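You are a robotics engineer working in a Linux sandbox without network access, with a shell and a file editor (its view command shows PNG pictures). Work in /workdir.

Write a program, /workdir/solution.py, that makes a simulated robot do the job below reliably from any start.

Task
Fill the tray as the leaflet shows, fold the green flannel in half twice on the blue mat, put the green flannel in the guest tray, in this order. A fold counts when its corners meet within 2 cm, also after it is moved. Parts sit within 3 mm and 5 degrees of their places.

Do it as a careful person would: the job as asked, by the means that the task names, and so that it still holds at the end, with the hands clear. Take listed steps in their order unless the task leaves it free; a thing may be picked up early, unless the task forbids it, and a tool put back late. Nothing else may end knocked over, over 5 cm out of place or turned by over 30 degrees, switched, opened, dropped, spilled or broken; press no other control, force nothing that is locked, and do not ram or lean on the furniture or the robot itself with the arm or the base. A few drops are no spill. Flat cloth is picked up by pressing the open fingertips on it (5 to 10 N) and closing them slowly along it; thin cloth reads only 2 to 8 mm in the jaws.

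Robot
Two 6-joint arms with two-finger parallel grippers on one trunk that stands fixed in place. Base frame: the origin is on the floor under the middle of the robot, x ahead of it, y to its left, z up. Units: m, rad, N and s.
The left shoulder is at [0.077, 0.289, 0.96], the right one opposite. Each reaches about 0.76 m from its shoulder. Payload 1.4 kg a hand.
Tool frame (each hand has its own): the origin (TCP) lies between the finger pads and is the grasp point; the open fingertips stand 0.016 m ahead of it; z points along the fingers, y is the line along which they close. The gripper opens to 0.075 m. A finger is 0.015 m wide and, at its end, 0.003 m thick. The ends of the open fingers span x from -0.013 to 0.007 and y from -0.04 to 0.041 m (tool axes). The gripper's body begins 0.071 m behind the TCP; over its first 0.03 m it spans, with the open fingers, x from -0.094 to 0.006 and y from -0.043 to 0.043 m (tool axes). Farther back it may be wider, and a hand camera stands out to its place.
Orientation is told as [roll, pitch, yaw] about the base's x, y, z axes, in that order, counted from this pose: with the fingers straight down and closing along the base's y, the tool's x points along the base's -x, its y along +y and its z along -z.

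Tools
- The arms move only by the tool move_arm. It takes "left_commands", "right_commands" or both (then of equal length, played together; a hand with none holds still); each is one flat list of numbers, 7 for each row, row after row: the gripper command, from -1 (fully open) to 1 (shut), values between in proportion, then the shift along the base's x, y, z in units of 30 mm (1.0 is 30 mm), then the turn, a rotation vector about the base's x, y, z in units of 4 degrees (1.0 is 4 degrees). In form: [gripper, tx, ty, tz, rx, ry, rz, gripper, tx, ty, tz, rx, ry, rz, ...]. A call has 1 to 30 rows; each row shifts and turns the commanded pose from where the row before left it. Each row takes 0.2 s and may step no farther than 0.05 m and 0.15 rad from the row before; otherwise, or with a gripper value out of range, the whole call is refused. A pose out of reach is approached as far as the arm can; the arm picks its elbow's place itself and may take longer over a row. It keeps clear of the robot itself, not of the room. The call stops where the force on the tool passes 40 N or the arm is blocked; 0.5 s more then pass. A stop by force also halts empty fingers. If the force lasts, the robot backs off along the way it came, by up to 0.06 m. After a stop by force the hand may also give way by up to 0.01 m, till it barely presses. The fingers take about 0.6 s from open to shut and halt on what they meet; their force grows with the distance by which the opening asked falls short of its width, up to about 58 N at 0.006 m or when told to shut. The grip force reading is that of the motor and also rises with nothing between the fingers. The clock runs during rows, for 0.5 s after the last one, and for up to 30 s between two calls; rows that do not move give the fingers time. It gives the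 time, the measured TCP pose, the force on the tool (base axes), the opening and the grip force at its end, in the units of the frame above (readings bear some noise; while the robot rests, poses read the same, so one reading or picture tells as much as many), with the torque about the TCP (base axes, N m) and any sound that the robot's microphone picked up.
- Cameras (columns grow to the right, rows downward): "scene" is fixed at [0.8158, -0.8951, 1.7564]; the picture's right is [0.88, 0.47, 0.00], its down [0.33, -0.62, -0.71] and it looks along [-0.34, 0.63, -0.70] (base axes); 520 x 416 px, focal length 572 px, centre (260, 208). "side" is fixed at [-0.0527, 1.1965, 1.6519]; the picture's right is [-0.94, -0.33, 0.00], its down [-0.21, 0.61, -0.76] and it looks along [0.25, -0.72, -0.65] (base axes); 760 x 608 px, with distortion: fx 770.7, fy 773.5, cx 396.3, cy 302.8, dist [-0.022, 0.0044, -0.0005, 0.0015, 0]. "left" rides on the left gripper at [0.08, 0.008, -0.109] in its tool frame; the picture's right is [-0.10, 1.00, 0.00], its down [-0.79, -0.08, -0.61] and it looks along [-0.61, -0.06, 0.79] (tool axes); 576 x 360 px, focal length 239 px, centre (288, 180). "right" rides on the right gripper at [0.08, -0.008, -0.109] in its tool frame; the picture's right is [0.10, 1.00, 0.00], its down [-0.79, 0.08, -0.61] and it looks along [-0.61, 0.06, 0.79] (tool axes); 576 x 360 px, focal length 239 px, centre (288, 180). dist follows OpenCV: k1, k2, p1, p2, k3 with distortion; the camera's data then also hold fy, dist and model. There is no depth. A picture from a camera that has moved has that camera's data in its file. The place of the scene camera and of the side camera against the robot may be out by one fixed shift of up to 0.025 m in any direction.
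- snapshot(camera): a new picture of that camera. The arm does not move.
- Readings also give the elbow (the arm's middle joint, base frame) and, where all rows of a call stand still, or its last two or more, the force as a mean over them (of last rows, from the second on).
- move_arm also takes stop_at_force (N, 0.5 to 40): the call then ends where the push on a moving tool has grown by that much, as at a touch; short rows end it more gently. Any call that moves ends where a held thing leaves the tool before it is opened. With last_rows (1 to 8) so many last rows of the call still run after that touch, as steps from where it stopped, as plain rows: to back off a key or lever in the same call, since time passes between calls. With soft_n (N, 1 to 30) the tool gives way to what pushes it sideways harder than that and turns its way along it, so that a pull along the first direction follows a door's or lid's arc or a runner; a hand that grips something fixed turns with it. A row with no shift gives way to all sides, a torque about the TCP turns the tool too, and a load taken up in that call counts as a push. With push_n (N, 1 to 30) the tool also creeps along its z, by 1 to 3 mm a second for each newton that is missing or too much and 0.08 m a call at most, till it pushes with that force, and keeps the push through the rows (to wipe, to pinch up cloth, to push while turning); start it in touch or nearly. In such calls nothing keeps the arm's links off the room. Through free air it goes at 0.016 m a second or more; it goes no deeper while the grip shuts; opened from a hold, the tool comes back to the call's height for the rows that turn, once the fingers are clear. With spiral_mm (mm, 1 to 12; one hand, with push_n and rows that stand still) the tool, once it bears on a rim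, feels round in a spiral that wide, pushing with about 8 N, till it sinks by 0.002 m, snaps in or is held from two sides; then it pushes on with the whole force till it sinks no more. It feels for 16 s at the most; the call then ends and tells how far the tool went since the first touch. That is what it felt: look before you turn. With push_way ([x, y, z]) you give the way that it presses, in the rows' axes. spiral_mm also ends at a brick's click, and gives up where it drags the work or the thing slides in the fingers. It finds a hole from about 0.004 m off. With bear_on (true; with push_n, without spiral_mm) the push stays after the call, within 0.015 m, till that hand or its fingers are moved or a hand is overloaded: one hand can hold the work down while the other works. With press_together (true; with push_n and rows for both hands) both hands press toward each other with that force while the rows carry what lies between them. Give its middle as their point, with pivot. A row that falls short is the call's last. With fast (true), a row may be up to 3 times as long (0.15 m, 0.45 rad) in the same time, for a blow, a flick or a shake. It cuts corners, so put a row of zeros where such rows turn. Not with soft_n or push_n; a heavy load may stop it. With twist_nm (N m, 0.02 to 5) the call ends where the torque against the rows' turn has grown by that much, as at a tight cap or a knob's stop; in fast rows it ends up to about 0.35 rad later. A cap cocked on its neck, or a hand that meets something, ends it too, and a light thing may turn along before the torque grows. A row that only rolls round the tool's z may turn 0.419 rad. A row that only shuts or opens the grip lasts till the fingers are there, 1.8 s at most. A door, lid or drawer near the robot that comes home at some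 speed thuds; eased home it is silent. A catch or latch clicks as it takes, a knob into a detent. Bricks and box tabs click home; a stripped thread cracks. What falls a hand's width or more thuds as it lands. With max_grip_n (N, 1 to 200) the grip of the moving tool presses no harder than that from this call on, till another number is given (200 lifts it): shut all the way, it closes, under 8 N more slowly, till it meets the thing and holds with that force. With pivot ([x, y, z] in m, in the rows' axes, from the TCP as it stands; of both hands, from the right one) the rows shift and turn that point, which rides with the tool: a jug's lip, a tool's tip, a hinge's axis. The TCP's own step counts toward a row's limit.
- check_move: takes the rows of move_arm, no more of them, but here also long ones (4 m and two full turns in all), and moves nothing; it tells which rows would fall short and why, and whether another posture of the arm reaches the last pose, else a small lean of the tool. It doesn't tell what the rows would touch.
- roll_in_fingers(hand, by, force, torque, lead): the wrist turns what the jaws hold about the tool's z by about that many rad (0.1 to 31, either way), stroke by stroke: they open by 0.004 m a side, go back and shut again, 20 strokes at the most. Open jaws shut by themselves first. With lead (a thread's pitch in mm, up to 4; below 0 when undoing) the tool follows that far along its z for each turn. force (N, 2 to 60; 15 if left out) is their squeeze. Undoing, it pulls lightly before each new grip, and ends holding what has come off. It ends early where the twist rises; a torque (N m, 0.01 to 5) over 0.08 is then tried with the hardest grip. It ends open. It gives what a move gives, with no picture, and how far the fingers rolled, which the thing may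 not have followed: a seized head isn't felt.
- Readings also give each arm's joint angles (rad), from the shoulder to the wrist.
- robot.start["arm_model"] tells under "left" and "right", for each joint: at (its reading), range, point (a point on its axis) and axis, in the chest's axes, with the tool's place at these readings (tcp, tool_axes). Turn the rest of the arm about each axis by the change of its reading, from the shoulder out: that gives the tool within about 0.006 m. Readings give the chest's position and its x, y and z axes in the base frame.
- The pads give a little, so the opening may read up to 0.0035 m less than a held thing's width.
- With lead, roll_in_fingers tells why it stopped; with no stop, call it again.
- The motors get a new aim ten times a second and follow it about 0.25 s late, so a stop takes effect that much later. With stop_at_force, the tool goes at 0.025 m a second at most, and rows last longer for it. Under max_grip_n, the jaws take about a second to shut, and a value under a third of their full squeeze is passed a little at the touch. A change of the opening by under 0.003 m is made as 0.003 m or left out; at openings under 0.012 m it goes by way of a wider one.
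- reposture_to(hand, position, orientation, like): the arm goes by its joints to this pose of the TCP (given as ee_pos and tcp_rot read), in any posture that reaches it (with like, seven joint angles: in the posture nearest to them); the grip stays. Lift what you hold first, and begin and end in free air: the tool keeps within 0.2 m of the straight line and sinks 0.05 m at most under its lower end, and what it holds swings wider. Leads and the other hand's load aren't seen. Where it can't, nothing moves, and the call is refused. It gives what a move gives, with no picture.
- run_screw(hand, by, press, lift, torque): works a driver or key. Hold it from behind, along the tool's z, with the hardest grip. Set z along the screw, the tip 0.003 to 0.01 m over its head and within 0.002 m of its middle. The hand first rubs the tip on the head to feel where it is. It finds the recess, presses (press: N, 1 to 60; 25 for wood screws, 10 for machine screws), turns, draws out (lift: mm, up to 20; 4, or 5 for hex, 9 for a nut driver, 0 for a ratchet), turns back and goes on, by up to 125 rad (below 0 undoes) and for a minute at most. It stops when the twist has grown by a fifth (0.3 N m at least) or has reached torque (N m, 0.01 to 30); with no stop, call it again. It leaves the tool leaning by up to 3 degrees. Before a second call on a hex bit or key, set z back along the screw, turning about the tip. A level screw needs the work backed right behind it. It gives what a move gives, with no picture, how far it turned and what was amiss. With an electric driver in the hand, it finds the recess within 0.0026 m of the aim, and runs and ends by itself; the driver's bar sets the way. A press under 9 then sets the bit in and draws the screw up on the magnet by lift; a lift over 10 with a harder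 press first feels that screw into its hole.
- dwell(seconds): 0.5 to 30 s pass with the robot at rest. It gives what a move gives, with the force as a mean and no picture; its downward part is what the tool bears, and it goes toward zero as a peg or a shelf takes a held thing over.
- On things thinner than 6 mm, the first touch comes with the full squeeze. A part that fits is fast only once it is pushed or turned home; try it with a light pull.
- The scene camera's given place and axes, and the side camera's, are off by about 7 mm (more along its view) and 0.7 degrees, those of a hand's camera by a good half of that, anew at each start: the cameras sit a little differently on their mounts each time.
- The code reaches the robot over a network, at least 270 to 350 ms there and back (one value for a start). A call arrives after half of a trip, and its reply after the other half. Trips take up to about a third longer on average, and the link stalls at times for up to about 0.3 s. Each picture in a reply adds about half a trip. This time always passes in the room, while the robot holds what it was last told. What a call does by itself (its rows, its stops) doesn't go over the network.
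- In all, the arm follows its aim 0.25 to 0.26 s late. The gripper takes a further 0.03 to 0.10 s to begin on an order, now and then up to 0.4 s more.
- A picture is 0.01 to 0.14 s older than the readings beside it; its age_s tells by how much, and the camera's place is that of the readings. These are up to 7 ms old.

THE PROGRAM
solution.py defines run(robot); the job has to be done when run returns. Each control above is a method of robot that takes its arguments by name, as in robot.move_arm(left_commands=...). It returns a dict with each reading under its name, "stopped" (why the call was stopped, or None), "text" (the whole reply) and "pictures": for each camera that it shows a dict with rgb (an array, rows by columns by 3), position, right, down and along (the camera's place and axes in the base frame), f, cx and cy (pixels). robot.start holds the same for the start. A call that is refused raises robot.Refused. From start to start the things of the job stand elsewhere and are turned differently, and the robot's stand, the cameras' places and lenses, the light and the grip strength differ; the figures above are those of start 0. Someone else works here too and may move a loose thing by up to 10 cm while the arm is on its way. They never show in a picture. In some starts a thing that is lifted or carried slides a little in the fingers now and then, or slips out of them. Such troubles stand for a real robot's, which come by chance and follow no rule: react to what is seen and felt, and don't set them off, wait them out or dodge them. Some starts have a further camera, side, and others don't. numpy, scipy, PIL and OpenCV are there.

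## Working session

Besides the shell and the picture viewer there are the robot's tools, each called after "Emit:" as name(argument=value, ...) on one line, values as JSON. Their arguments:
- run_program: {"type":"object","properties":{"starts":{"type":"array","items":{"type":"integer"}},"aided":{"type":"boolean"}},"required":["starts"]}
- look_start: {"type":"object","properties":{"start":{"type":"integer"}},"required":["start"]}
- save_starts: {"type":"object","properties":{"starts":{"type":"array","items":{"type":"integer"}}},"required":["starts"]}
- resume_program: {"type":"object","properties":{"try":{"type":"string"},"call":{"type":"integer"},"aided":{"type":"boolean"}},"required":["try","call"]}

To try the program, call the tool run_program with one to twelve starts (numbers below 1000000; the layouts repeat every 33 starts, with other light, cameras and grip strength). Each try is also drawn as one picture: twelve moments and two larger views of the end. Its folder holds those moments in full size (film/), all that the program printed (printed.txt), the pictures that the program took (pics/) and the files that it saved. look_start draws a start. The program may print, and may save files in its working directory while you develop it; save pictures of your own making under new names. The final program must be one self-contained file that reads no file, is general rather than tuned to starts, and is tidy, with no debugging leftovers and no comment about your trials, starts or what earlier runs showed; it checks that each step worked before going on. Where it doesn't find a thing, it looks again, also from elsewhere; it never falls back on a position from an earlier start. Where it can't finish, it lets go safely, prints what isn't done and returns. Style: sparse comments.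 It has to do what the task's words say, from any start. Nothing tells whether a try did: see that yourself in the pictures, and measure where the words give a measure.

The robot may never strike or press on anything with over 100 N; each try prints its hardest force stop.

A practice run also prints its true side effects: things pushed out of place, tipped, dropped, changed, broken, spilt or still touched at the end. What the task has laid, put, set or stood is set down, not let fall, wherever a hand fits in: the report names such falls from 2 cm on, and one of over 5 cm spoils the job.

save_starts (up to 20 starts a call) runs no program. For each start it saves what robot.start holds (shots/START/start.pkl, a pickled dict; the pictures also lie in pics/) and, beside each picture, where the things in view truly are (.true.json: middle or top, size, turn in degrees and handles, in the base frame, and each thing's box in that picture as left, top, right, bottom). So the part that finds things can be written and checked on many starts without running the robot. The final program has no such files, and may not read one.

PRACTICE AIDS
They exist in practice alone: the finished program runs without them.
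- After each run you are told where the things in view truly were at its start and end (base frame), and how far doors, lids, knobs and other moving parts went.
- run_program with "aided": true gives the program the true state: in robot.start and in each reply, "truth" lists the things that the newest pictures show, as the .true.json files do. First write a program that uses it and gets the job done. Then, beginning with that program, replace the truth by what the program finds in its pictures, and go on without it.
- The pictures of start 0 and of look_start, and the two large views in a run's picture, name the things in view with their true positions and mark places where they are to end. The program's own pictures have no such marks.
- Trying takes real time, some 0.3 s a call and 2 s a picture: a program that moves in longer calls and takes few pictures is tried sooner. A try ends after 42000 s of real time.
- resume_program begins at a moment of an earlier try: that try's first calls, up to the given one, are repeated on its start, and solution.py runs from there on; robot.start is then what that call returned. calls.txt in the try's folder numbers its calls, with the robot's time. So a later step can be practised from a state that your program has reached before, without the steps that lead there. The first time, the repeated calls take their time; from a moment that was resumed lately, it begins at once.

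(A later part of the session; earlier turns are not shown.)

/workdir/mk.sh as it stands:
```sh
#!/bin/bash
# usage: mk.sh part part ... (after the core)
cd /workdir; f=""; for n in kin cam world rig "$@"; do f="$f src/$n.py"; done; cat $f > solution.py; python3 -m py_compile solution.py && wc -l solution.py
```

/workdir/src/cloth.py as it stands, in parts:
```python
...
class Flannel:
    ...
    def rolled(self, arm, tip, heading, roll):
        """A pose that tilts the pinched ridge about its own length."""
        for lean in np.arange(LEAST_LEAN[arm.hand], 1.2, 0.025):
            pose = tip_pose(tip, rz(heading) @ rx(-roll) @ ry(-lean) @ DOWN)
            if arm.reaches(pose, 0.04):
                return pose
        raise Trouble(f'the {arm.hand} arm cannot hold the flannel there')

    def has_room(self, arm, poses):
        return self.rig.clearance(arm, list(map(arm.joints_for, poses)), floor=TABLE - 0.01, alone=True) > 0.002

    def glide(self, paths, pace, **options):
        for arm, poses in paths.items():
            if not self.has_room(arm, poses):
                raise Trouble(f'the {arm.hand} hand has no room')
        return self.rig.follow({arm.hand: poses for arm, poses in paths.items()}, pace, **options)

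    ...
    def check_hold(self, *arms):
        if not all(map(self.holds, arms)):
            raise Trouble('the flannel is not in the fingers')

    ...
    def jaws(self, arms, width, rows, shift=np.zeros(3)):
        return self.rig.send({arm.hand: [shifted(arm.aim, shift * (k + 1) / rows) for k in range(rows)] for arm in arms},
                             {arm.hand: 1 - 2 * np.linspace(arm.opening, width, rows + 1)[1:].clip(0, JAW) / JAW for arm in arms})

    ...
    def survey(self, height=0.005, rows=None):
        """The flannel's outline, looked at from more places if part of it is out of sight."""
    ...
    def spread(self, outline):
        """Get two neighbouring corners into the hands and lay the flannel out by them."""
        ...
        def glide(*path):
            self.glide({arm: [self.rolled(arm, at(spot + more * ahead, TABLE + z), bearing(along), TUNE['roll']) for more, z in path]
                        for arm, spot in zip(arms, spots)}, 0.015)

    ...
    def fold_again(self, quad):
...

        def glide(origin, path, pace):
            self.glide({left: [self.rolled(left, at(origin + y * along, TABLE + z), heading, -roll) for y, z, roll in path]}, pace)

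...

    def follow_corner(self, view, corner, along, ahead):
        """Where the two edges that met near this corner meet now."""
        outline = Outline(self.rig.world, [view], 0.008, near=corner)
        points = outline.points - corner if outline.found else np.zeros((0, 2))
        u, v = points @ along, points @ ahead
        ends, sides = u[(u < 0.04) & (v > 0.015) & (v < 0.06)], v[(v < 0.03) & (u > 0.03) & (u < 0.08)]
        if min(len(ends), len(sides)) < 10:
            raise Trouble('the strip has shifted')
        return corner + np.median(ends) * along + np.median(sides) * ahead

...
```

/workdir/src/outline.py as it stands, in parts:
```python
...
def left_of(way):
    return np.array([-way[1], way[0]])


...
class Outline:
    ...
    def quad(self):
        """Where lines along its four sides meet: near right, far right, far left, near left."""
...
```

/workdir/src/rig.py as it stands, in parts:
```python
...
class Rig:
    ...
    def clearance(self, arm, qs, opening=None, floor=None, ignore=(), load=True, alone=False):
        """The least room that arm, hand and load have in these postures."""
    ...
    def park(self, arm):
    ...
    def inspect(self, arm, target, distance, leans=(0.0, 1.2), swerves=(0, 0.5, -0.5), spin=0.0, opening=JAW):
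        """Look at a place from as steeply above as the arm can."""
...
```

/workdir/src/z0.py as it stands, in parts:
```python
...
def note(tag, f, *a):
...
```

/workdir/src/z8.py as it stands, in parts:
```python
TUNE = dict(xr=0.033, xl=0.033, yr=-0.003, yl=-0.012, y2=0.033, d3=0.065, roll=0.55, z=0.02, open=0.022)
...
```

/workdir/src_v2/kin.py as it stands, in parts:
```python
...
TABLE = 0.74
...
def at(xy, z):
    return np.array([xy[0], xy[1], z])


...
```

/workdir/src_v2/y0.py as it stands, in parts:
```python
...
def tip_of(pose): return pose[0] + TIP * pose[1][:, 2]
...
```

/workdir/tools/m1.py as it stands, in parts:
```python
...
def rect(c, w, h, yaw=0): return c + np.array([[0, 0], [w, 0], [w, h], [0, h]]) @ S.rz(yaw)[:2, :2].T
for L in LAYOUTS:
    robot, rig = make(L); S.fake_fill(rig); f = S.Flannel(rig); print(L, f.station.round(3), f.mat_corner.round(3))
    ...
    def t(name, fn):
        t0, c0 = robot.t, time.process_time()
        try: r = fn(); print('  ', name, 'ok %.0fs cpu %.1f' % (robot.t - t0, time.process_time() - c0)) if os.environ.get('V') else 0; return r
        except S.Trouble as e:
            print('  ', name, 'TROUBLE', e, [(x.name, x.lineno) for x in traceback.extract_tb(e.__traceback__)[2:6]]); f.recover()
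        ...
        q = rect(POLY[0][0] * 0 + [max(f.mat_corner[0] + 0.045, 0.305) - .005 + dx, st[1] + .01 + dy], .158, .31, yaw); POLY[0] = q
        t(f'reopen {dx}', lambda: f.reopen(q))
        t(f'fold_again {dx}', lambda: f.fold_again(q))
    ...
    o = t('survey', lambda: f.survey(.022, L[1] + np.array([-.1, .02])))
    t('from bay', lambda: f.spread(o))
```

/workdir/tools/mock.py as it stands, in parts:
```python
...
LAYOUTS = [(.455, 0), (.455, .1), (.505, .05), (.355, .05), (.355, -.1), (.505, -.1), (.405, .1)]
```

```bash
cd /workdir && python3 - <<'E'
s=open('src/cloth.py').read()
old=s[s.index("        def glide(origin, path, pace):\n            self.glide({left:"):s.index("    def follow_corner")]
new='''        def poses(origin, path, eased=0.0):
            return [self.rolled(left, at(origin + y * along, TABLE + z), heading, eased - roll) for y, z, roll in path]

        self.glide({left: poses(spot, ((0.026, 0.025, 0), (0.04, 0.065, 0.2), (0.08, 0.1, 0.5)))}, 0.02)
        self.check_hold(left)
        view = rig.inspect(self.right, at(quad[0] + 0.03 * ahead, TABLE), 0.25)
        rig.park(self.right)
        corner = self.follow_corner(view, quad[0], -along, ahead)
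        note('still corner', self, corner, corner - quad[0])
        end = corner + 0.065 * left_of(along) - TUNE['y2'] * along
        for eased in np.arange(0, 0.41, 0.08):
            down = poses(end, ((-0.107, 0.115, 0.8), (-0.052, 0.095, 1.0), (-0.012, 0.06, 1.05), (0, 0.036, 1.05)), eased)
            away = poses(end, ((0.028, 0.036, 0.95), (0.062, 0.045 + 0.03 * eased, 0.85), (0.07, 0.11, 0.5)), eased)
            if self.has_room(left, down + away, 0.035):
                break
        self.glide({left: down}, 0.018)
        self.check_hold(left)
        note('down2', self, tip_of(left.pose) - at(end, TABLE), eased)
        self.folds = 2
        self.jaws([left], 0.035, 4)
        self.glide({left: away}, 0.012)

'''
s=s.replace(old,new)
s=s.replace('''    def has_room(self, arm, poses):
        return self.rig.clearance(arm, list(map(arm.joints_for, poses)), floor=TABLE - 0.01, alone=True) > 0.002''','''    def has_room(self, arm, poses, opening=None):
        return self.rig.clearance(arm, list(map(arm.joints_for, poses)), opening, TABLE - 0.01, alone=True) > 0.002''')
open('src/cloth.py','w').write(s)
s=open('tools/m1.py').read()
s=s.replace("        t(f'reopen {dx}'","        f.survey(); t(f'reopen {dx}'").replace("    t('from bay', lambda: f.spread(o))\n","").replace("for L in LAYOUTS:","for L in [LAYOUTS[int(a)] for a in sys.argv[1:]] or LAYOUTS:")
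open('tools/m1.py','w').write(s)
E
./mk.sh setup parts plan outline cloth z0 z8 dev; cd tools; V=1 python3 m1.py 6 | head -40;  python3 m1.py 1 2 3 | head -40
```

```text
2304 solution.py
(0.405, 0.1) [0.295 0.257] [0.22  0.245]
   survey ok 5s cpu 0.1
   spread ok 194s cpu 3.7
   survey ok 4s cpu 0.1
   fold_once ok 46s cpu 0.7
   reopen 0 ok 45s cpu 0.8
   fold_again 0 ok 37s cpu 0.4
   stow 0 ok 29s cpu 0.2
   reopen 0.02 TROUBLE the right hand cannot pinch the flannel where it lies [('reopen', 2087), ('hover', 1827)]
   fold_again 0.02 ok 38s cpu 0.4
   stow 0.02 ok 29s cpu 0.2
   reopen -0.02 ok 45s cpu 0.8
   fold_again -0.02 ok 37s cpu 0.4
   stow -0.02 ok 28s cpu 0.2
   survey ok 5s cpu 0.4
(0.455, 0.1) [0.295 0.257] [0.27  0.245]
   reopen 0.02 TROUBLE the right hand cannot pinch the flannel where it lies [('reopen', 2087), ('hover', 1827)]
(0.505, 0.05) [0.348 0.215] [0.32  0.195]
(0.355, 0.05) [0.295 0.247] [0.17  0.195]
   reopen 0.02 TROUBLE the right hand cannot pinch the flannel where it lies [('reopen', 2087), ('hover', 1827)]
```

Emit:
run_program(starts=[31,5,27,8,15,11,20,0,2,6,9,10], aided=true)

```text
start 31: the program ran to its end; ended at 745 s after 280 calls; force stops 0; side effects: none; picture: runs/041_start31/film.png
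truly, at the start (base frame, m): green mini bottle middle [0.588, -0.173, 0.781], turned -10.0 degrees; orange mini bottle middle [0.545, -0.077, 0.781], turned 97.0 degrees; pink mini bottle middle [0.664, -0.101, 0.781], turned 84.0 degrees; mini toothpaste middle [0.676, 0.07, 0.782], turned 18.0 degrees; teal dish middle [0.339, -0.072, 0.749], turned -15.0 degrees; lilac soap middle [0.489, -0.175, 0.751], turned 145.0 degrees; china pot middle [0.479, -0.091, 0.762], turned -15.0 degrees; red votive candle middle [0.599, -0.119, 0.754], turned -83.0 degrees; bamboo lid middle [0.319, -0.154, 0.753], turned -102.0 degrees; green flannel middle [0.427, 0.426, 0.763], its own corners [[0.511, 0.504, 0.744], [0.443, 0.394, 0.743], [0.493, 0.394, 0.751], [0.313, 0.527, 0.743]], 24% lying open; blue mat top [0.48, 0.525, 0.74], turned 90.0 degrees; guest tray top [0.398, 0.1, 0.748], turned -90.0 degrees; guest tray middle [0.455, 0.1, 0.754], turned -90.0 degrees
truly, at the end (base frame, m): green mini bottle middle [0.588, -0.173, 0.781], turned -10.0 degrees; orange mini bottle middle [0.545, -0.077, 0.781], turned 97.0 degrees; pink mini bottle middle [0.664, -0.101, 0.781], turned 84.0 degrees; mini toothpaste middle [0.676, 0.07, 0.782], turned 18.0 degrees; teal dish middle [0.339, -0.072, 0.749], turned -15.0 degrees; lilac soap middle [0.489, -0.175, 0.751], turned 145.0 degrees; china pot middle [0.479, -0.091, 0.762], turned -15.0 degrees; red votive candle middle [0.599, -0.119, 0.754], turned -83.0 degrees; bamboo lid middle [0.319, -0.154, 0.753], turned -102.0 degrees; green flannel middle [0.455, 0.436, 0.748], its own corners [[0.441, 0.268, 0.761], [0.316, 0.333, 0.745], [0.388, 0.64, 0.743], [0.476, 0.485, 0.748]], 65% lying open; blue mat top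 [0.48, 0.525, 0.74], turned 90.0 degrees; guest tray top [0.398, 0.1, 0.748], turned -90.0 degrees; guest tray middle [0.455, 0.1, 0.754], turned -90.0 degrees

start 5: the program ran to its end; ended at 845 s after 326 calls; force stops 0; side effects: none; picture: runs/041_start5/film.png
truly, at the start (base frame, m): green mini bottle middle [0.535, -0.169, 0.781], turned -31.0 degrees; orange mini bottle middle [0.682, -0.115, 0.781], turned -180.0 degrees; pink mini bottle middle [0.537, -0.244, 0.781], turned 113.0 degrees; mini toothpaste middle [0.612, -0.108, 0.782], turned 159.0 degrees; teal dish middle [0.383, -0.125, 0.749], turned 84.0 degrees; lilac soap middle [0.465, -0.142, 0.751], turned -88.0 degrees; china pot middle [0.461, -0.227, 0.762], turned -163.0 degrees; red votive candle middle [0.656, -0.214, 0.754], turned -156.0 degrees; bamboo lid middle [0.348, -0.223, 0.753], turned 81.0 degrees; green flannel middle [0.527, 0.393, 0.766], its own corners [[0.6, 0.493, 0.743], [0.539, 0.367, 0.743], [0.591, 0.388, 0.763], [0.418, 0.483, 0.743]], 26% lying open; blue mat top [0.53, 0.475, 0.74], turned 90.0 degrees; guest tray top [0.448, 0.05, 0.748], turned -90.0 degrees; guest tray middle [0.505, 0.05, 0.754], turned -90.0 degrees
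truly, at the end (base frame, m): green mini bottle middle [0.535, -0.169, 0.781], turned -31.0 degrees; orange mini bottle middle [0.682, -0.115, 0.781], turned -180.0 degrees; pink mini bottle middle [0.537, -0.244, 0.781], turned 113.0 degrees; mini toothpaste middle [0.612, -0.108, 0.782], turned 159.0 degrees; teal dish middle [0.383, -0.125, 0.749], turned 84.0 degrees; lilac soap middle [0.465, -0.142, 0.751], turned -88.0 degrees; china pot middle [0.461, -0.227, 0.762], turned -163.0 degrees; red votive candle middle [0.656, -0.214, 0.754], turned -156.0 degrees; bamboo lid middle [0.348, -0.223, 0.753], turned 81.0 degrees; green flannel middle [0.518, 0.357, 0.755], its own corners [[0.514, 0.198, 0.743], [0.46, 0.509, 0.743], [0.568, 0.471, 0.754], [0.412, 0.263, 0.752]], 34% lying open; blue mat top [0.53, 0.475, 0.74], turned 90.0 degrees; guest tray top [0.448, 0.05, 0.748], turned -90.0 degrees; guest tray middle [0.505, 0.05, 0.754], turned -90.0 degrees

start 27: the program ran to its end; ended at 910 s after 321 calls; force stops 0; side effects: none; picture: runs/041_start27/film.png
truly, at the start (base frame, m): green mini bottle middle [0.369, -0.141, 0.781], turned -86.0 degrees; orange mini bottle middle [0.456, -0.22, 0.781], turned -81.0 degrees; pink mini bottle middle [0.615, -0.047, 0.781], turned -59.0 degrees; mini toothpaste middle [0.502, -0.093, 0.782], turned 25.0 degrees; teal dish middle [0.268, -0.084, 0.749], turned -86.0 degrees; lilac soap middle [0.364, -0.084, 0.751], turned 11.0 degrees; china pot middle [0.363, -0.213, 0.762], turned -14.0 degrees; red votive candle middle [0.519, -0.161, 0.754], turned 90.0 degrees; bamboo lid middle [0.247, -0.189, 0.753], turned 98.0 degrees; green flannel middle [0.411, 0.392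, 0.765], its own corners [[0.489, 0.431, 0.749], [0.426, 0.362, 0.744], [0.474, 0.364, 0.762], [0.29, 0.483, 0.744]], 22% lying open; blue mat top [0.43, 0.525, 0.74], turned 90.0 degrees; guest tray top [0.348, 0.1, 0.748], turned -90.0 degrees; guest tray middle [0.405, 0.1, 0.754], turned -90.0 degrees
truly, at the end (base frame, m): green mini bottle middle [0.369, -0.141, 0.781], turned -86.0 degrees; orange mini bottle middle [0.456, -0.22, 0.781], turned -81.0 degrees; pink mini bottle middle [0.615, -0.047, 0.781], turned -59.0 degrees; mini toothpaste middle [0.502, -0.093, 0.782], turned 25.0 degrees; teal dish middle [0.268, -0.084, 0.749], turned -86.0 degrees; lilac soap middle [0.364, -0.084, 0.751], turned 11.0 degrees; china pot middle [0.363, -0.213, 0.762], turned -14.0 degrees; red votive candle middle [0.519, -0.161, 0.754], turned 90.0 degrees; bamboo lid middle [0.247, -0.189, 0.753], turned 98.0 degrees; green flannel middle [0.41, 0.415, 0.746], its own corners [[0.421, 0.27, 0.748], [0.469, 0.537, 0.748], [0.294, 0.596, 0.743], [0.26, 0.283, 0.748]], 76% lying open; blue mat top [0.43, 0.525, 0.74], turned 90.0 degrees; guest tray top [0.348, 0.1, 0.748], turned -90.0 degrees; guest tray middle [0.405, 0.1, 0.754], turned -90.0 degrees

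start 8: the program ran to its end; ended at 857 s after 298 calls; force stops 0; side effects: none; picture: runs/041_start8/film.png
truly, at the start (base frame, m): green mini bottle middle [0.576, -0.099, 0.781], turned 129.0 degrees; orange mini bottle middle [0.567, -0.234, 0.781], turned 175.0 degrees; pink mini bottle middle [0.504, -0.212, 0.781], turned -125.0 degrees; mini toothpaste middle [0.449, -0.225, 0.782], turned 65.0 degrees; teal dish middle [0.34, -0.16, 0.749], turned -84.0 degrees; lilac soap middle [0.415, -0.109, 0.751], turned -78.0 degrees; china pot middle [0.495, -0.107, 0.762], turned 149.0 degrees; red votive candle middle [0.587, -0.168, 0.754], turned -28.0 degrees; bamboo lid middle [0.38, -0.256, 0.753], turned 78.0 degrees; green flannel middle [0.451, 0.326, 0.764], its own corners [[0.553, 0.374, 0.744], [0.45, 0.294, 0.743], [0.499, 0.268, 0.744], [0.374, 0.459, 0.743]], 24% lying open; blue mat top [0.48, 0.475, 0.74], turned 90.0 degrees; guest tray top [0.398, 0.05, 0.748], turned -90.0 degrees; guest tray middle [0.455, 0.05, 0.754], turned -90.0 degrees
truly, at the end (base frame, m): green mini bottle middle [0.576, -0.099, 0.781], turned 129.0 degrees; orange mini bottle middle [0.567, -0.234, 0.781], turned 175.0 degrees; pink mini bottle middle [0.504, -0.212, 0.781], turned -125.0 degrees; mini toothpaste middle [0.449, -0.225, 0.782], turned 65.0 degrees; teal dish middle [0.34, -0.16, 0.749], turned -84.0 degrees; lilac soap middle [0.415, -0.109, 0.751], turned -78.0 degrees; china pot middle [0.495, -0.107, 0.762], turned 149.0 degrees; red votive candle middle [0.587, -0.168, 0.754], turned -28.0 degrees; bamboo lid middle [0.38, -0.256, 0.753], turned 78.0 degrees; green flannel middle [0.462, 0.38, 0.747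], its own corners [[0.465, 0.511, 0.748], [0.38, 0.532, 0.743], [0.325, 0.235, 0.744], [0.49, 0.246, 0.75]], 70% lying open; blue mat top [0.48, 0.475, 0.74], turned 90.0 degrees; guest tray top [0.398, 0.05, 0.748], turned -90.0 degrees; yellow t-shirt middle [0.783, 0.635, 0.764], its own corners (two of the hem, then the upper outer ends) [[0.757, 0.587, 0.742], [0.726, 0.653, 0.742], [0.752, 0.682, 0.741], [0.84, 0.556, 0.746]], the middle of its top edge [0.779, 0.685, 0.75], 26% lying open; folded cream t-shirt middle [0.449, 0.854, 0.77], turned -89.0 degrees; folded pink t-shirt middle [0.446, 0.861, 0.79], turned -90.0 degrees; folded blue t-shirt middle [0.453, 0.858, 0.75], turned -91.0 degrees

start 15: the program ran to its end; ended at 834 s after 331 calls; force stops 0; side effects: none; picture: runs/041_start15/film.png
truly, at the start (base frame, m): green mini bottle middle [0.448, -0.092, 0.781], turned -130.0 degrees; orange mini bottle middle [0.381, -0.175, 0.781], turned -68.0 degrees; pink mini bottle middle [0.194, -0.051, 0.781], turned -68.0 degrees; mini toothpaste middle [0.523, -0.159, 0.782], turned -101.0 degrees; teal dish middle [0.32, -0.084, 0.749], turned 1.0 degrees; lilac soap middle [0.201, -0.198, 0.751], turned -156.0 degrees; china pot middle [0.305, -0.204, 0.762], turned 17.0 degrees; red votive candle middle [0.515, -0.053, 0.754], turned -26.0 degrees; bamboo lid middle [0.22, -0.13, 0.753], turned 7.0 degrees; green flannel middle [0.456, 0.425, 0.765], its own corners [[0.562, 0.461, 0.744], [0.457, 0.39, 0.744], [0.496, 0.349, 0.746], [0.377, 0.564, 0.745]], 24% lying open; blue mat top [0.38, 0.525, 0.74], turned 90.0 degrees; guest tray top [0.298, 0.1, 0.748], turned -90.0 degrees; guest tray middle [0.355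, 0.1, 0.754], turned -90.0 degrees
truly, at the end (base frame, m): green mini bottle middle [0.448, -0.092, 0.781], turned -130.0 degrees; orange mini bottle middle [0.381, -0.175, 0.781], turned -68.0 degrees; pink mini bottle middle [0.194, -0.051, 0.781], turned -68.0 degrees; mini toothpaste middle [0.523, -0.159, 0.782], turned -101.0 degrees; teal dish middle [0.32, -0.084, 0.749], turned 1.0 degrees; lilac soap middle [0.201, -0.198, 0.751], turned -156.0 degrees; china pot middle [0.305, -0.204, 0.762], turned 17.0 degrees; red votive candle middle [0.515, -0.053, 0.754], turned -26.0 degrees; bamboo lid middle [0.22, -0.13, 0.753], turned 7.0 degrees; green flannel middle [0.415, 0.403, 0.746], its own corners [[0.272, 0.25, 0.745], [0.442, 0.327, 0.773], [0.584, 0.525, 0.751], [0.273, 0.567, 0.743]], 87% lying open; blue mat top [0.38, 0.525, 0.74], turned 90.0 degrees; guest tray top [0.298, 0.1, 0.748], turned -90.0 degrees; guest tray middle [0.355, 0.1, 0.754], turned -90.0 degrees

start 11: the program ran to its end; ended at 872 s after 321 calls; force stops 0; side effects: none; picture: runs/041_start11/film.png
truly, at the start (base frame, m): green mini bottle middle [0.42, -0.285, 0.781], turned 129.0 degrees; orange mini bottle middle [0.567, -0.222, 0.781], turned -17.0 degrees; pink mini bottle middle [0.47, -0.154, 0.781], turned -4.0 degrees; mini toothpaste middle [0.38, -0.102, 0.782], turned 74.0 degrees; teal dish middle [0.308, -0.155, 0.749], turned 106.0 degrees; lilac soap middle [0.532, -0.117, 0.751], turned 91.0 degrees; china pot middle [0.349, -0.264, 0.762], turned -33.0 degrees; red votive candle middle [0.391, -0.173, 0.754], turned -133.0 degrees; bamboo lid middle [0.22, -0.177, 0.753], turned 40.0 degrees; green flannel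 middle [0.429, 0.385, 0.767], its own corners [[0.505, 0.47, 0.767], [0.441, 0.364, 0.743], [0.496, 0.391, 0.758], [0.328, 0.479, 0.743]], 22% lying open; blue mat top [0.38, 0.475, 0.74], turned 90.0 degrees; guest tray top [0.298, 0.05, 0.748], turned -90.0 degrees; guest tray middle [0.355, 0.05, 0.754], turned -90.0 degrees
truly, at the end (base frame, m): green mini bottle middle [0.42, -0.285, 0.781], turned 129.0 degrees; orange mini bottle middle [0.567, -0.222, 0.781], turned -17.0 degrees; pink mini bottle middle [0.47, -0.154, 0.781], turned -4.0 degrees; mini toothpaste middle [0.38, -0.102, 0.782], turned 74.0 degrees; teal dish middle [0.308, -0.155, 0.749], turned 106.0 degrees; lilac soap middle [0.532, -0.117, 0.751], turned 91.0 degrees; china pot middle [0.349, -0.264, 0.762], turned -33.0 degrees; red votive candle middle [0.391, -0.173, 0.754], turned -133.0 degrees; bamboo lid middle [0.22, -0.177, 0.753], turned 40.0 degrees; green flannel middle [0.443, 0.389, 0.748], its own corners [[0.336, 0.567, 0.749], [0.315, 0.254, 0.748], [0.388, 0.27, 0.771], [0.51, 0.505, 0.748]], 66% lying open; blue mat top [0.38, 0.475, 0.74], turned 90.0 degrees; guest tray top [0.298, 0.05, 0.748], turned -90.0 degrees; guest tray middle [0.355, 0.05, 0.754], turned -90.0 degrees

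start 20: the program ran to its end; ended at 825 s after 319 calls; force stops 0; side effects: none; picture: runs/041_start20/film.png
truly, at the start (base frame, m): green mini bottle middle [0.546, -0.232, 0.781], turned -146.0 degrees; orange mini bottle middle [0.448, -0.105, 0.781], turned 1.0 degrees; pink mini bottle middle [0.56, -0.054, 0.781], turned -34.0 degrees; mini toothpaste middle [0.45, -0.179, 0.782], turned 18.0 degrees; teal dish middle [0.219, -0.168, 0.749], turned -12.0 degrees; lilac soap middle [0.314, -0.117, 0.751], turned 69.0 degrees; china pot middle [0.316, -0.225, 0.762], turned -85.0 degrees; red votive candle middle [0.419, -0.247, 0.754], turned -17.0 degrees; bamboo lid middle [0.229, -0.279, 0.753], turned 143.0 degrees; green flannel middle [0.345, 0.362, 0.763], its own corners [[0.454, 0.399, 0.745], [0.342, 0.327, 0.743], [0.39, 0.302, 0.749], [0.285, 0.502, 0.743]], 24% lying open; blue mat top [0.38, 0.475, 0.74], turned 90.0 degrees; guest tray top [0.298, 0.05, 0.748], turned -90.0 degrees; guest tray middle [0.355, 0.05, 0.754], turned -90.0 degrees
truly, at the end (base frame, m): green mini bottle middle [0.546, -0.232, 0.781], turned -146.0 degrees; orange mini bottle middle [0.448, -0.105, 0.781], turned 1.0 degrees; pink mini bottle middle [0.56, -0.054, 0.781], turned -34.0 degrees; mini toothpaste middle [0.45, -0.179, 0.782], turned 18.0 degrees; teal dish middle [0.219, -0.168, 0.749], turned -12.0 degrees; lilac soap middle [0.314, -0.117, 0.751], turned 69.0 degrees; china pot middle [0.316, -0.225, 0.762], turned -85.0 degrees; red votive candle middle [0.419, -0.247, 0.754], turned -17.0 degrees; bamboo lid middle [0.229, -0.279, 0.753], turned 143.0 degrees; green flannel middle [0.417, 0.401, 0.748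], its own corners [[0.3, 0.577, 0.743], [0.282, 0.266, 0.753], [0.4, 0.285, 0.748], [0.546, 0.505, 0.772]], 70% lying open; blue mat top [0.38, 0.475, 0.74], turned 90.0 degrees; guest tray top [0.298, 0.05, 0.748], turned -90.0 degrees; guest tray middle [0.355, 0.05, 0.754], turned -90.0 degrees

start 0: the program ran to its end; ended at 871 s after 324 calls; force stops 0; side effects: none; picture: runs/041_start0/film.png
truly, at the start (base frame, m): green mini bottle middle [0.665, -0.061, 0.781], turned 22.0 degrees; orange mini bottle middle [0.614, -0.189, 0.781], turned -105.0 degrees; pink mini bottle middle [0.569, -0.277, 0.781], turned 121.0 degrees; mini toothpaste middle [0.668, -0.148, 0.782], turned 118.0 degrees; teal dish middle [0.326, -0.172, 0.749], turned -90.0 degrees; lilac soap middle [0.413, -0.186, 0.751], turned -32.0 degrees; china pot middle [0.439, -0.294, 0.762], turned -32.0 degrees; red votive candle middle [0.5, -0.188, 0.754], turned 49.0 degrees; bamboo lid middle [0.354, -0.287, 0.753], turned 105.0 degrees; green flannel middle [0.51, 0.286, 0.764], its own corners [[0.596, 0.283, 0.748], [0.507, 0.253, 0.743], [0.554, 0.227, 0.76], [0.446, 0.427, 0.744]], 22% lying open; blue mat top [0.48, 0.425, 0.74], turned 90.0 degrees; guest tray top [0.398, 0.0, 0.748], turned -90.0 degrees; guest tray middle [0.455, 0.0, 0.754], turned -90.0 degrees
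truly, at the end (base frame, m): green mini bottle middle [0.665, -0.061, 0.781], turned 22.0 degrees; orange mini bottle middle [0.614, -0.189, 0.781], turned -105.0 degrees; pink mini bottle middle [0.569, -0.277, 0.781], turned 121.0 degrees; mini toothpaste middle [0.668, -0.148, 0.782], turned 118.0 degrees; teal dish middle [0.326, -0.172, 0.749], turned -90.0 degrees; lilac soap middle [0.413, -0.186, 0.751], turned -32.0 degrees; china pot middle [0.439, -0.294, 0.762], turned -32.0 degrees; red votive candle middle [0.5, -0.188, 0.754], turned 49.0 degrees; bamboo lid middle [0.354, -0.287, 0.753], turned 105.0 degrees; green flannel middle [0.542, 0.335, 0.756], its own corners [[0.609, 0.428, 0.762], [0.464, 0.434, 0.75], [0.497, 0.375, 0.747], [0.513, 0.166, 0.745]], 28% lying open; blue mat top [0.48, 0.425, 0.74], turned 90.0 degrees; guest tray top [0.398, 0.0, 0.748], turned -90.0 degrees; guest tray middle [0.455, 0.0, 0.754], turned -90.0 degrees

start 2: the program ran to its end; ended at 705 s after 273 calls; force stops 0; side effects: none; picture: runs/041_start2/film.png
truly, at the start (base frame, m): green mini bottle middle [0.484, -0.312, 0.781], turned 25.0 degrees; orange mini bottle middle [0.557, -0.269, 0.781], turned 180.0 degrees; pink mini bottle middle [0.586, -0.36, 0.781], turned -149.0 degrees; mini toothpaste middle [0.378, -0.36, 0.782], turned -60.0 degrees; teal dish middle [0.289, -0.229, 0.749], turned -91.0 degrees; lilac soap middle [0.36, -0.208, 0.751], turned -96.0 degrees; china pot middle [0.312, -0.322, 0.762], turned 76.0 degrees; red votive candle middle [0.61, -0.131, 0.754], turned -76.0 degrees; bamboo lid middle [0.473, -0.238, 0.753], turned 68.0 degrees; green flannel middle [0.465, 0.23, 0.764],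 its own corners [[0.541, 0.268, 0.754], [0.481, 0.2, 0.744], [0.532, 0.205, 0.761], [0.343, 0.319, 0.743]], 23% lying open; blue mat top [0.43, 0.375, 0.74], turned 90.0 degrees; guest tray top [0.348, -0.05, 0.748], turned -90.0 degrees; guest tray middle [0.405, -0.05, 0.754], turned -90.0 degrees
truly, at the end (base frame, m): green mini bottle middle [0.484, -0.312, 0.781], turned 25.0 degrees; orange mini bottle middle [0.557, -0.269, 0.781], turned 180.0 degrees; pink mini bottle middle [0.586, -0.36, 0.781], turned -149.0 degrees; mini toothpaste middle [0.378, -0.36, 0.782], turned -60.0 degrees; teal dish middle [0.289, -0.229, 0.749], turned -91.0 degrees; lilac soap middle [0.36, -0.208, 0.751], turned -96.0 degrees; china pot middle [0.312, -0.322, 0.762], turned 76.0 degrees; red votive candle middle [0.61, -0.131, 0.754], turned -76.0 degrees; bamboo lid middle [0.473, -0.238, 0.753], turned 68.0 degrees; green flannel middle [0.414, 0.309, 0.752], its own corners [[0.283, 0.129, 0.748], [0.402, 0.295, 0.743], [0.563, 0.473, 0.743], [0.463, 0.228, 0.743]], 43% lying open; blue mat top [0.43, 0.375, 0.74], turned 90.0 degrees; guest tray top [0.348, -0.05, 0.748], turned -90.0 degrees; guest tray middle [0.405, -0.05, 0.754], turned -90.0 degrees

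start 6: the program ran to its end; ended at 772 s after 303 calls; force stops 0; side effects: none; picture: runs/041_start6/film.png
truly, at the start (base frame, m): green mini bottle middle [0.584, -0.289, 0.781], turned 81.0 degrees; orange mini bottle middle [0.463, -0.328, 0.781], turned -167.0 degrees; pink mini bottle middle [0.676, -0.307, 0.781], turned -47.0 degrees; mini toothpaste middle [0.614, -0.229, 0.782], turned 120.0 degrees; teal dish middle [0.321, -0.23, 0.749], turned -81.0 degrees; lilac soap middle [0.412, -0.238, 0.751], turned -70.0 degrees; china pot middle [0.397, -0.338, 0.762], turned 24.0 degrees; red votive candle middle [0.525, -0.236, 0.754], turned 26.0 degrees; bamboo lid middle [0.319, -0.365, 0.753], turned 104.0 degrees; green flannel middle [0.557, 0.279, 0.763], its own corners [[0.635, 0.363, 0.745], [0.57, 0.247, 0.744], [0.623, 0.244, 0.748], [0.446, 0.385, 0.743]], 24% lying open; blue mat top [0.48, 0.375, 0.74], turned 90.0 degrees; guest tray top [0.398, -0.05, 0.748], turned -90.0 degrees; guest tray middle [0.455, -0.05, 0.754], turned -90.0 degrees
truly, at the end (base frame, m): green mini bottle middle [0.584, -0.289, 0.781], turned 81.0 degrees; orange mini bottle middle [0.463, -0.328, 0.781], turned -167.0 degrees; pink mini bottle middle [0.676, -0.307, 0.781], turned -47.0 degrees; mini toothpaste middle [0.614, -0.229, 0.782], turned 120.0 degrees; teal dish middle [0.321, -0.23, 0.749], turned -81.0 degrees; lilac soap middle [0.412, -0.238, 0.751], turned -70.0 degrees; china pot middle [0.397, -0.338, 0.762], turned 24.0 degrees; red votive candle middle [0.525, -0.236, 0.754], turned 26.0 degrees; bamboo lid middle [0.319, -0.365, 0.753], turned 104.0 degrees; green flannel middle [0.453, 0.304, 0.75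], its own corners [[0.514, 0.233, 0.743], [0.535, 0.502, 0.745], [0.359, 0.322, 0.743], [0.315, 0.135, 0.748]], 58% lying open; blue mat top [0.48, 0.375, 0.74], turned 90.0 degrees; guest tray top [0.398, -0.05, 0.748], turned -90.0 degrees; guest tray middle [0.455, -0.05, 0.754], turned -90.0 degrees

start 9: the program ran to its end; ended at 891 s after 360 calls; force stops 0; side effects: none; picture: runs/041_start9/film.png
truly, at the start (base frame, m): green mini bottle middle [0.587, -0.152, 0.781], turned 86.0 degrees; orange mini bottle middle [0.507, -0.269, 0.781], turned -39.0 degrees; pink mini bottle middle [0.686, -0.29, 0.781], turned 153.0 degrees; mini toothpaste middle [0.521, -0.18, 0.782], turned -87.0 degrees; teal dish middle [0.597, -0.236, 0.749], turned 178.0 degrees; lilac soap middle [0.39, -0.162, 0.751], turned -15.0 degrees; china pot middle [0.37, -0.289, 0.762], turned -177.0 degrees; red votive candle middle [0.446, -0.256, 0.754], turned 76.0 degrees; bamboo lid middle [0.301, -0.207, 0.753], turned -108.0 degrees; green flannel middle [0.425, 0.26, 0.763], its own corners [[0.536, 0.303, 0.745], [0.425, 0.225, 0.743], [0.467, 0.199, 0.762], [0.366, 0.398, 0.743]], 24% lying open; blue mat top [0.43, 0.425, 0.74], turned 90.0 degrees; guest tray top [0.348, 0.0, 0.748], turned -90.0 degrees; guest tray middle [0.405, 0.0, 0.754], turned -90.0 degrees
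truly, at the end (base frame, m): green mini bottle middle [0.587, -0.152, 0.781], turned 86.0 degrees; orange mini bottle middle [0.507, -0.269, 0.781], turned -39.0 degrees; pink mini bottle middle [0.686, -0.29, 0.781], turned 153.0 degrees; mini toothpaste middle [0.521, -0.18, 0.782], turned -87.0 degrees; teal dish middle [0.597, -0.236, 0.749], turned 178.0 degrees; lilac soap middle [0.39, -0.162, 0.751], turned -15.0 degrees; china pot middle [0.37, -0.289, 0.762], turned -177.0 degrees; red votive candle middle [0.446, -0.256, 0.754], turned 76.0 degrees; bamboo lid middle [0.301, -0.207, 0.753], turned -108.0 degrees; green flannel middle [0.355, 0.014, 0.762], its own corners [[0.291, 0.094, 0.751], [0.275, 0.072, 0.76], [0.28, 0.09, 0.76], [0.279, 0.087, 0.773]], 26% lying open; blue mat top [0.43, 0.425, 0.74], turned 90.0 degrees; guest tray top [0.348, 0.0, 0.748], turned -90.0 degrees; guest tray middle [0.405, 0.0, 0.754], turned -90.0 degrees

start 10: the program ran to its end; ended at 787 s after 293 calls; force stops 0; side effects: none; picture: runs/041_start10/film.png
truly, at the start (base frame, m): green mini bottle middle [0.602, -0.314, 0.781], turned -179.0 degrees; orange mini bottle middle [0.532, -0.281, 0.781], turned 100.0 degrees; pink mini bottle middle [0.293, -0.266, 0.781], turned -176.0 degrees; mini toothpaste middle [0.406, -0.165, 0.782], turned 78.0 degrees; teal dish middle [0.247, -0.172, 0.749], turned -66.0 degrees; lilac soap middle [0.341, -0.172, 0.751], turned -158.0 degrees; china pot middle [0.466, -0.261, 0.762], turned -29.0 degrees; red votive candle middle [0.522, -0.183, 0.754], turned 86.0 degrees; bamboo lid middle [0.228, -0.276, 0.753], turned -104.0 degrees; green flannel middle [0.469, 0.302, 0.764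], its own corners [[0.552, 0.327, 0.744], [0.474, 0.277, 0.743], [0.534, 0.274, 0.76], [0.374, 0.419, 0.745]], 21% lying open; blue mat top [0.43, 0.425, 0.74], turned 90.0 degrees; guest tray top [0.348, 0.0, 0.748], turned -90.0 degrees; guest tray middle [0.405, 0.0, 0.754], turned -90.0 degrees
truly, at the end (base frame, m): green mini bottle middle [0.602, -0.314, 0.781], turned -179.0 degrees; orange mini bottle middle [0.532, -0.281, 0.781], turned 100.0 degrees; pink mini bottle middle [0.293, -0.266, 0.781], turned -176.0 degrees; mini toothpaste middle [0.406, -0.165, 0.782], turned 78.0 degrees; teal dish middle [0.247, -0.172, 0.749], turned -66.0 degrees; lilac soap middle [0.341, -0.172, 0.751], turned -158.0 degrees; china pot middle [0.466, -0.261, 0.762], turned -29.0 degrees; red votive candle middle [0.522, -0.183, 0.754], turned 86.0 degrees; bamboo lid middle [0.228, -0.276, 0.753], turned -104.0 degrees; green flannel middle [0.382, 0.339, 0.747], its own corners [[0.302, 0.497, 0.746], [0.316, 0.181, 0.75], [0.314, 0.176, 0.757], [0.331, 0.476, 0.748]], 51% lying open; blue mat top [0.43, 0.425, 0.74], turned 90.0 degrees; guest tray top [0.348, 0.0, 0.748], turned -90.0 degrees; guest tray middle [0.405, 0.0, 0.754], turned -90.0 degrees
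```

```bash
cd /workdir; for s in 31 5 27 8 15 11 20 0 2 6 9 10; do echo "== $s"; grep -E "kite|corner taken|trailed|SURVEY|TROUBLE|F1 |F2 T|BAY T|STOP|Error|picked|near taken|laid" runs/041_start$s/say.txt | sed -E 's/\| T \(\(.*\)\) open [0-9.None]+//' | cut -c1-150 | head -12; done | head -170
```

```text
== 31
[32 58s] SURVEY None 250 
[38 75s] picked (17,268) True  | l 3 (-6,5,-11) w6.8
[44 94s] STOP stopped in row 7 (left hand): the held thing left the tool; the commanded pose is now the measured one [] {'left': array([0.357, 0.51 , 
[47 101s] picked top (17,268) True  | l 3 (-28,24,-5) w8.8
[59 136s] kite 377 655 
[65 155s] picked (130,326) True  | l 1 (4,1,-0) w5.4
[73 177s] kite 433 571 
[79 200s] corner taken  | r 1 (2,-5,16) w5.1
[89 217s] picked (239,164) False  | l 3 (37,124,-6) w8.5 | r 1 (1,-5,15) w5.1
[98 238s] trailed False 547  | r 1 (-2,-9,14) w4.8
[104 252s] picked (32,130) True  | l 2 (1,0,-0) w3.4 | r 1 (-2,-10,13) w4.8
[113 278s] trailed True 819  | r 1 (-2,-10,14) w4.8
== 5
[32 61s] SURVEY None 272 
[38 79s] picked (79,277) False  | l 3 (-2,-1,-0) w7.6
[50 109s] kite 408 609 
[50 109s] TROUBLE no free way for the right arm [spread fetch_corner take hover] 
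[59 125s] SURVEY None 609 
[65 143s] picked (241,288) True  | l 1 (-13,13,7) w4.3
[73 164s] kite 422 542 
[79 187s] corner taken  | r 1 (6,-18,2) w5.7
[89 210s] picked (246,117) True  | l 0 (4,-6,7) w5.3 | r 1 (6,-19,2) w5.7
[98 232s] trailed True 808  | r 1 (-12,-6,-7) w5.6
[106 252s] SURVEY [(14,-9) (6,306)] 821 
[115 283s] near taken  | l 3 (1,7,0) w4.0 | r 2 (2,-21,0) w5.1
== 27
[32 60s] SURVEY None 231 
[38 79s] picked (1,225) False  | l 3 (-1,1,6) w6.1
[46 102s] kite 402 627 
[52 121s] corner taken  | r 3 (-0,-22,15) w3.6
[62 140s] picked (52,250) False  | l 2 (28,-101,-10) w4.0 | r 3 (-1,-22,17) w3.6
[71 171s] trailed False 659  | r 3 (-32,-14,-9) w3.6
[77 194s] picked (7,135) True  | l 0 (-1,2,2) w3.2 | r 3 (-32,-13,-7) w3.6
[86 220s] trailed False 585  | r 3 (-32,-14,-9) w3.6
[92 232s] picked (48,310) True  | l 1 (-1,-2,-2) w4.0 | r 3 (-31,-14,-9) w3.6
[101 259s] trailed False 362  | r 3 (-32,-11,-8) w3.6
[105 275s] STOP stopped in row 8 (left hand): the held thing left the tool; the commanded pose is now the measured one [] {'left': array([0.402, 0.431
[108 278s] picked (80,177) False  | l 2 (62,12,-11) w4.7 | r 3 (-32,-12,-8) w3.6
== 8
[32 61s] SURVEY None 247 
[36 77s] STOP stopped in row 8 (left hand): the held thing left the tool; the commanded pose is now the measured one [] {'left': array([0.408, 0.438, 
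[39 81s] picked (84,251) True  | l 3 (-3,-2,-4) w4.9
[47 104s] kite 383 472 
[50 114s] STOP None ["right hand out of reach, approached as far as the arm can: row 2 (row 2: the arm would meet the robot's body; short by 0.008 m a
[52 118s] STOP None ["right hand out of reach, approached as far as the arm can: row 1 (row 1: the arm would meet the robot's body; short by 0.008 m a
[52 118s] TROUBLE the flannel is not in the fingers [spread fetch_corner take pinch] 
[60 135s] SURVEY None 472 
[66 151s] picked (150,345) True  | l 1 (-1,-0,-0) w4.0
[74 178s] kite 440 647 
[80 202s] corner taken  | r 1 (-14,13,19) w3.4
[90 221s] picked (20,193) True  | l 2 (-8,-10,3) w3.8 | r 1 (-14,14,19) w3.4
== 15
[32 60s] SURVEY None 271 
[38 82s] picked (85,306) True  | l 3 (-2,-1,7) w6.1
[46 99s] picked top (85,306) True  | l 3 (-26,37,-5) w5.4
[54 131s] kite 366 576 
[60 146s] picked (126,320) True  | l 1 (2,-0,-2) w4.1
[68 173s] kite 419 553 
[74 196s] corner taken  | r 1 (9,-33,27) w2.7
[84 214s] picked (84,294) False  | l 0 (27,-50,4) w4.1 | r 1 (9,-34,27) w2.7
[93 240s] trailed False 678  | r 1 (-30,-30,13) w2.7
[99 258s] picked (46,99) False  | l 0 (-4,5,-2) w6.1 | r 1 (-30,-30,12) w2.7
[108 280s] trailed True 659  | r 1 (-30,-30,12) w2.7
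[109 283s] STOP None ['right hand out of reach, approached as far as the arm can: row 11 (row 11: the arm would meet the other arm; short by 0.008 m a
== 11
[32 62s] SURVEY None 237 
[36 74s] STOP stopped in row 8 (left hand): the held thing left the tool; the commanded pose is now the measured one [] {'left': array([0.342, 0.459, 
[39 76s] picked (34,236) False  | l 3 (-0,-0,-2) w6.7
[47 114s] kite 384 590 
[53 141s] corner taken  | r 3 (-5,15,36) w7.4
[63 159s] picked (67,243) False  | l 2 (-32,-50,-6) w3.8 | r 3 (-5,15,36) w7.4
[72 186s] trailed True 646  | r 3 (19,-11,36) w7.0
[75 194s] STOP None ['right hand out of reach, approached as far as the arm can: row 4 (row 4: the arm would meet the other arm; short by 0.01 m and 0
[81 207s] SURVEY [(28,69) (151,364)] 616 
[81 207s] TROUBLE the right hand cannot pinch the flannel where it lies [one_round fold_once take_near_corners hover] 
[86 214s] SURVEY [(28,69) (151,363)] 615 
[86 214s] TROUBLE the right hand cannot pinch the flannel where it lies [one_round fold_once take_near_corners hover] 
== 20
[36 68s] SURVEY None 244 
[42 88s] picked (1,255) True  | l 3 (-12,8,-11) w6.4
[50 103s] picked top (1,255) True  | l 3 (-23,24,-13) w7.6
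[62 133s] kite 360 437 
[68 147s] picked (82,313) True  | l 1 (-4,0,-1) w3.6
[80 177s] kite 413 545 
[86 197s] picked (256,321) False  | l 3 (-14,3,-0) w6.2
[94 219s] kite 432 752 
[100 240s] corner taken  | r 3 (6,-18,20) w6.2
[110 259s] picked (217,141) False  | l 0 (-87,-60,-9) w4.2 | r 3 (6,-17,20) w6.2
[120 289s] trailed False 616  | r 3 (-17,-15,16) w6.2
[126 307s] picked (54,69) False  | l 2 (-10,-11,0) w4.5 | r 3 (-17,-14,16) w6.2
== 0
[32 60s] SURVEY None 222 
[38 83s] picked (118,229) False  | l 3 (-2,-1,6) w7.0
[46 110s] kite 407 697 
[52 131s] corner taken  | r 3 (-13,-0,-0) w4.5
[62 151s] picked (230,199) False  | l 1 (-27,134,-8) w2.7 | r 3 (-12,-1,-1) w4.5
[71 172s] trailed False 501  | r 3 (-11,-3,-4) w4.5
[77 185s] picked (69,114) False  | l 2 (-0,7,5) w4.5 | r 3 (-10,-2,-5) w4.5
[86 206s] trailed False 545  | r 3 (-11,-2,-4) w4.5
[92 219s] picked (34,166) False  | l 0 (46,-134,-5) w5.7 | r 3 (-11,-2,-4) w4.5
[101 240s] trailed False 300  | r 3 (-10,-2,-5) w4.5
[107 259s] picked (119,236) False  | l 0 (4,15,-4) w6.5 | r 3 (-11,-2,-5) w4.5
[116 279s] trailed False 406  | r 3 (-11,-2,-4) w4.5
== 2
[32 61s] SURVEY None 236 
[38 78s] picked (54,165) True  | l 3 (-35,2,4) w2.8
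[46 102s] kite 393 530 
[52 123s] corner taken  | r 3 (-2,-1,1) w5.9
[62 145s] picked (49,216) False  | l 2 (-7,-109,-12) w6.2 | r 3 (-2,-0,1) w5.9
[71 166s] trailed False 387  | r 3 (-1,1,1) w5.9
[77 179s] picked (68,158) True  | l 0 (-3,2,1) w3.4 | r 3 (-0,1,2) w5.9
[86 205s] trailed False 494  | r 3 (-1,1,1) w5.9
[92 224s] picked (51,292) True  | l 1 (-4,-1,-1) w5.9 | r 3 (-0,1,0) w5.9
[100 243s] picked top (51,292) True  | l 1 (-35,27,-14) w6.2 | r 3 (-1,1,0) w5.9
[109 264s] trailed False 312  | r 3 (-0,2,1) w5.9
[115 283s] picked (114,110) False  | l 2 (7,-22,18) w6.5 | r 3 (0,1,0) w5.9
== 6
[36 71s] SURVEY None 255 
[42 91s] picked (117,230) True  | l 3 (-5,5,-12) w6.8
[50 107s] picked top (117,230) True  | l 3 (-18,14,-12) w8.8
[62 138s] kite 357 559 
[68 155s] picked (36,-49) True  | l 3 (1,-2,-2) w7.0
[76 180s] picked top (36,-49) True  | l 3 (15,-48,-15) w4.4
[84 205s] kite 370 619 
[90 224s] picked (247,240) True  | l 1 (3,-2,-1) w5.5
[102 254s] kite 414 554 
[102 254s] TROUBLE no free way for the right arm [spread fetch_corner take hover] 
[111 270s] SURVEY None 551 
[117 294s] picked (253,300) True  | l 3 (-3,-0,-4) w3.8
== 9
[32 61s] SURVEY None 241 
[38 79s] picked (75,203) True  | l 3 (-0,-0,-3) w7.3
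[46 102s] picked top (75,203) True  | l 3 (-26,28,-14) w8.0
[54 130s] kite 321 441 
[60 149s] picked (151,280) True  | l 1 (3,-0,-0) w5.5
[68 171s] kite 423 521 
[74 193s] corner taken  | r 1 (-0,3,17) w6.5
[84 220s] picked (73,253) True  | l 2 (-16,-5,2) w6.0 | r 1 (-0,3,16) w6.5
[92 239s] picked top (73,253) True  | l 2 (-25,25,-15) w3.5 | r 1 (-0,3,17) w6.5
[101 262s] trailed True 735  | r 1 (5,-4,20) w4.7
[109 281s] SURVEY [(35,34) (77,345)] 743 
[118 307s] near taken  | l 3 (1,6,2) w3.7 | r 0 (0,-14,4) w4.3
== 10
[36 72s] SURVEY None 223 
[42 92s] picked (84,223) False  | l 3 (1,4,10) w7.2
[50 116s] kite 415 600 
[56 138s] corner taken  | r 3 (-3,2,45) w7.5
[66 162s] picked (246,146) True  | l 0 (-63,55,-4) w5.7 | r 3 (-3,2,46) w7.5
[74 177s] picked top (246,146) True  | l 0 (-21,36,-1) w7.4 | r 3 (-3,2,46) w7.5
[83 200s] trailed False 412  | r 3 (-5,-19,40) w6.7
[89 218s] picked (107,114) False  | l 2 (-6,-38,-11) w6.6 | r 3 (-5,-19,40) w6.7
[98 240s] trailed False 620  | r 3 (-4,-19,41) w5.8
[104 259s] picked (51,154) False  | l 0 (-15,-105,-13) w5.9 | r 3 (-4,-19,41) w5.8
[113 281s] trailed False 528  | r 3 (-4,-19,41) w5.8
[119 295s] picked (79,177) False  | l 0 (15,38,-3) w3.9 | r 3 (-5,-19,41) w5.8
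```

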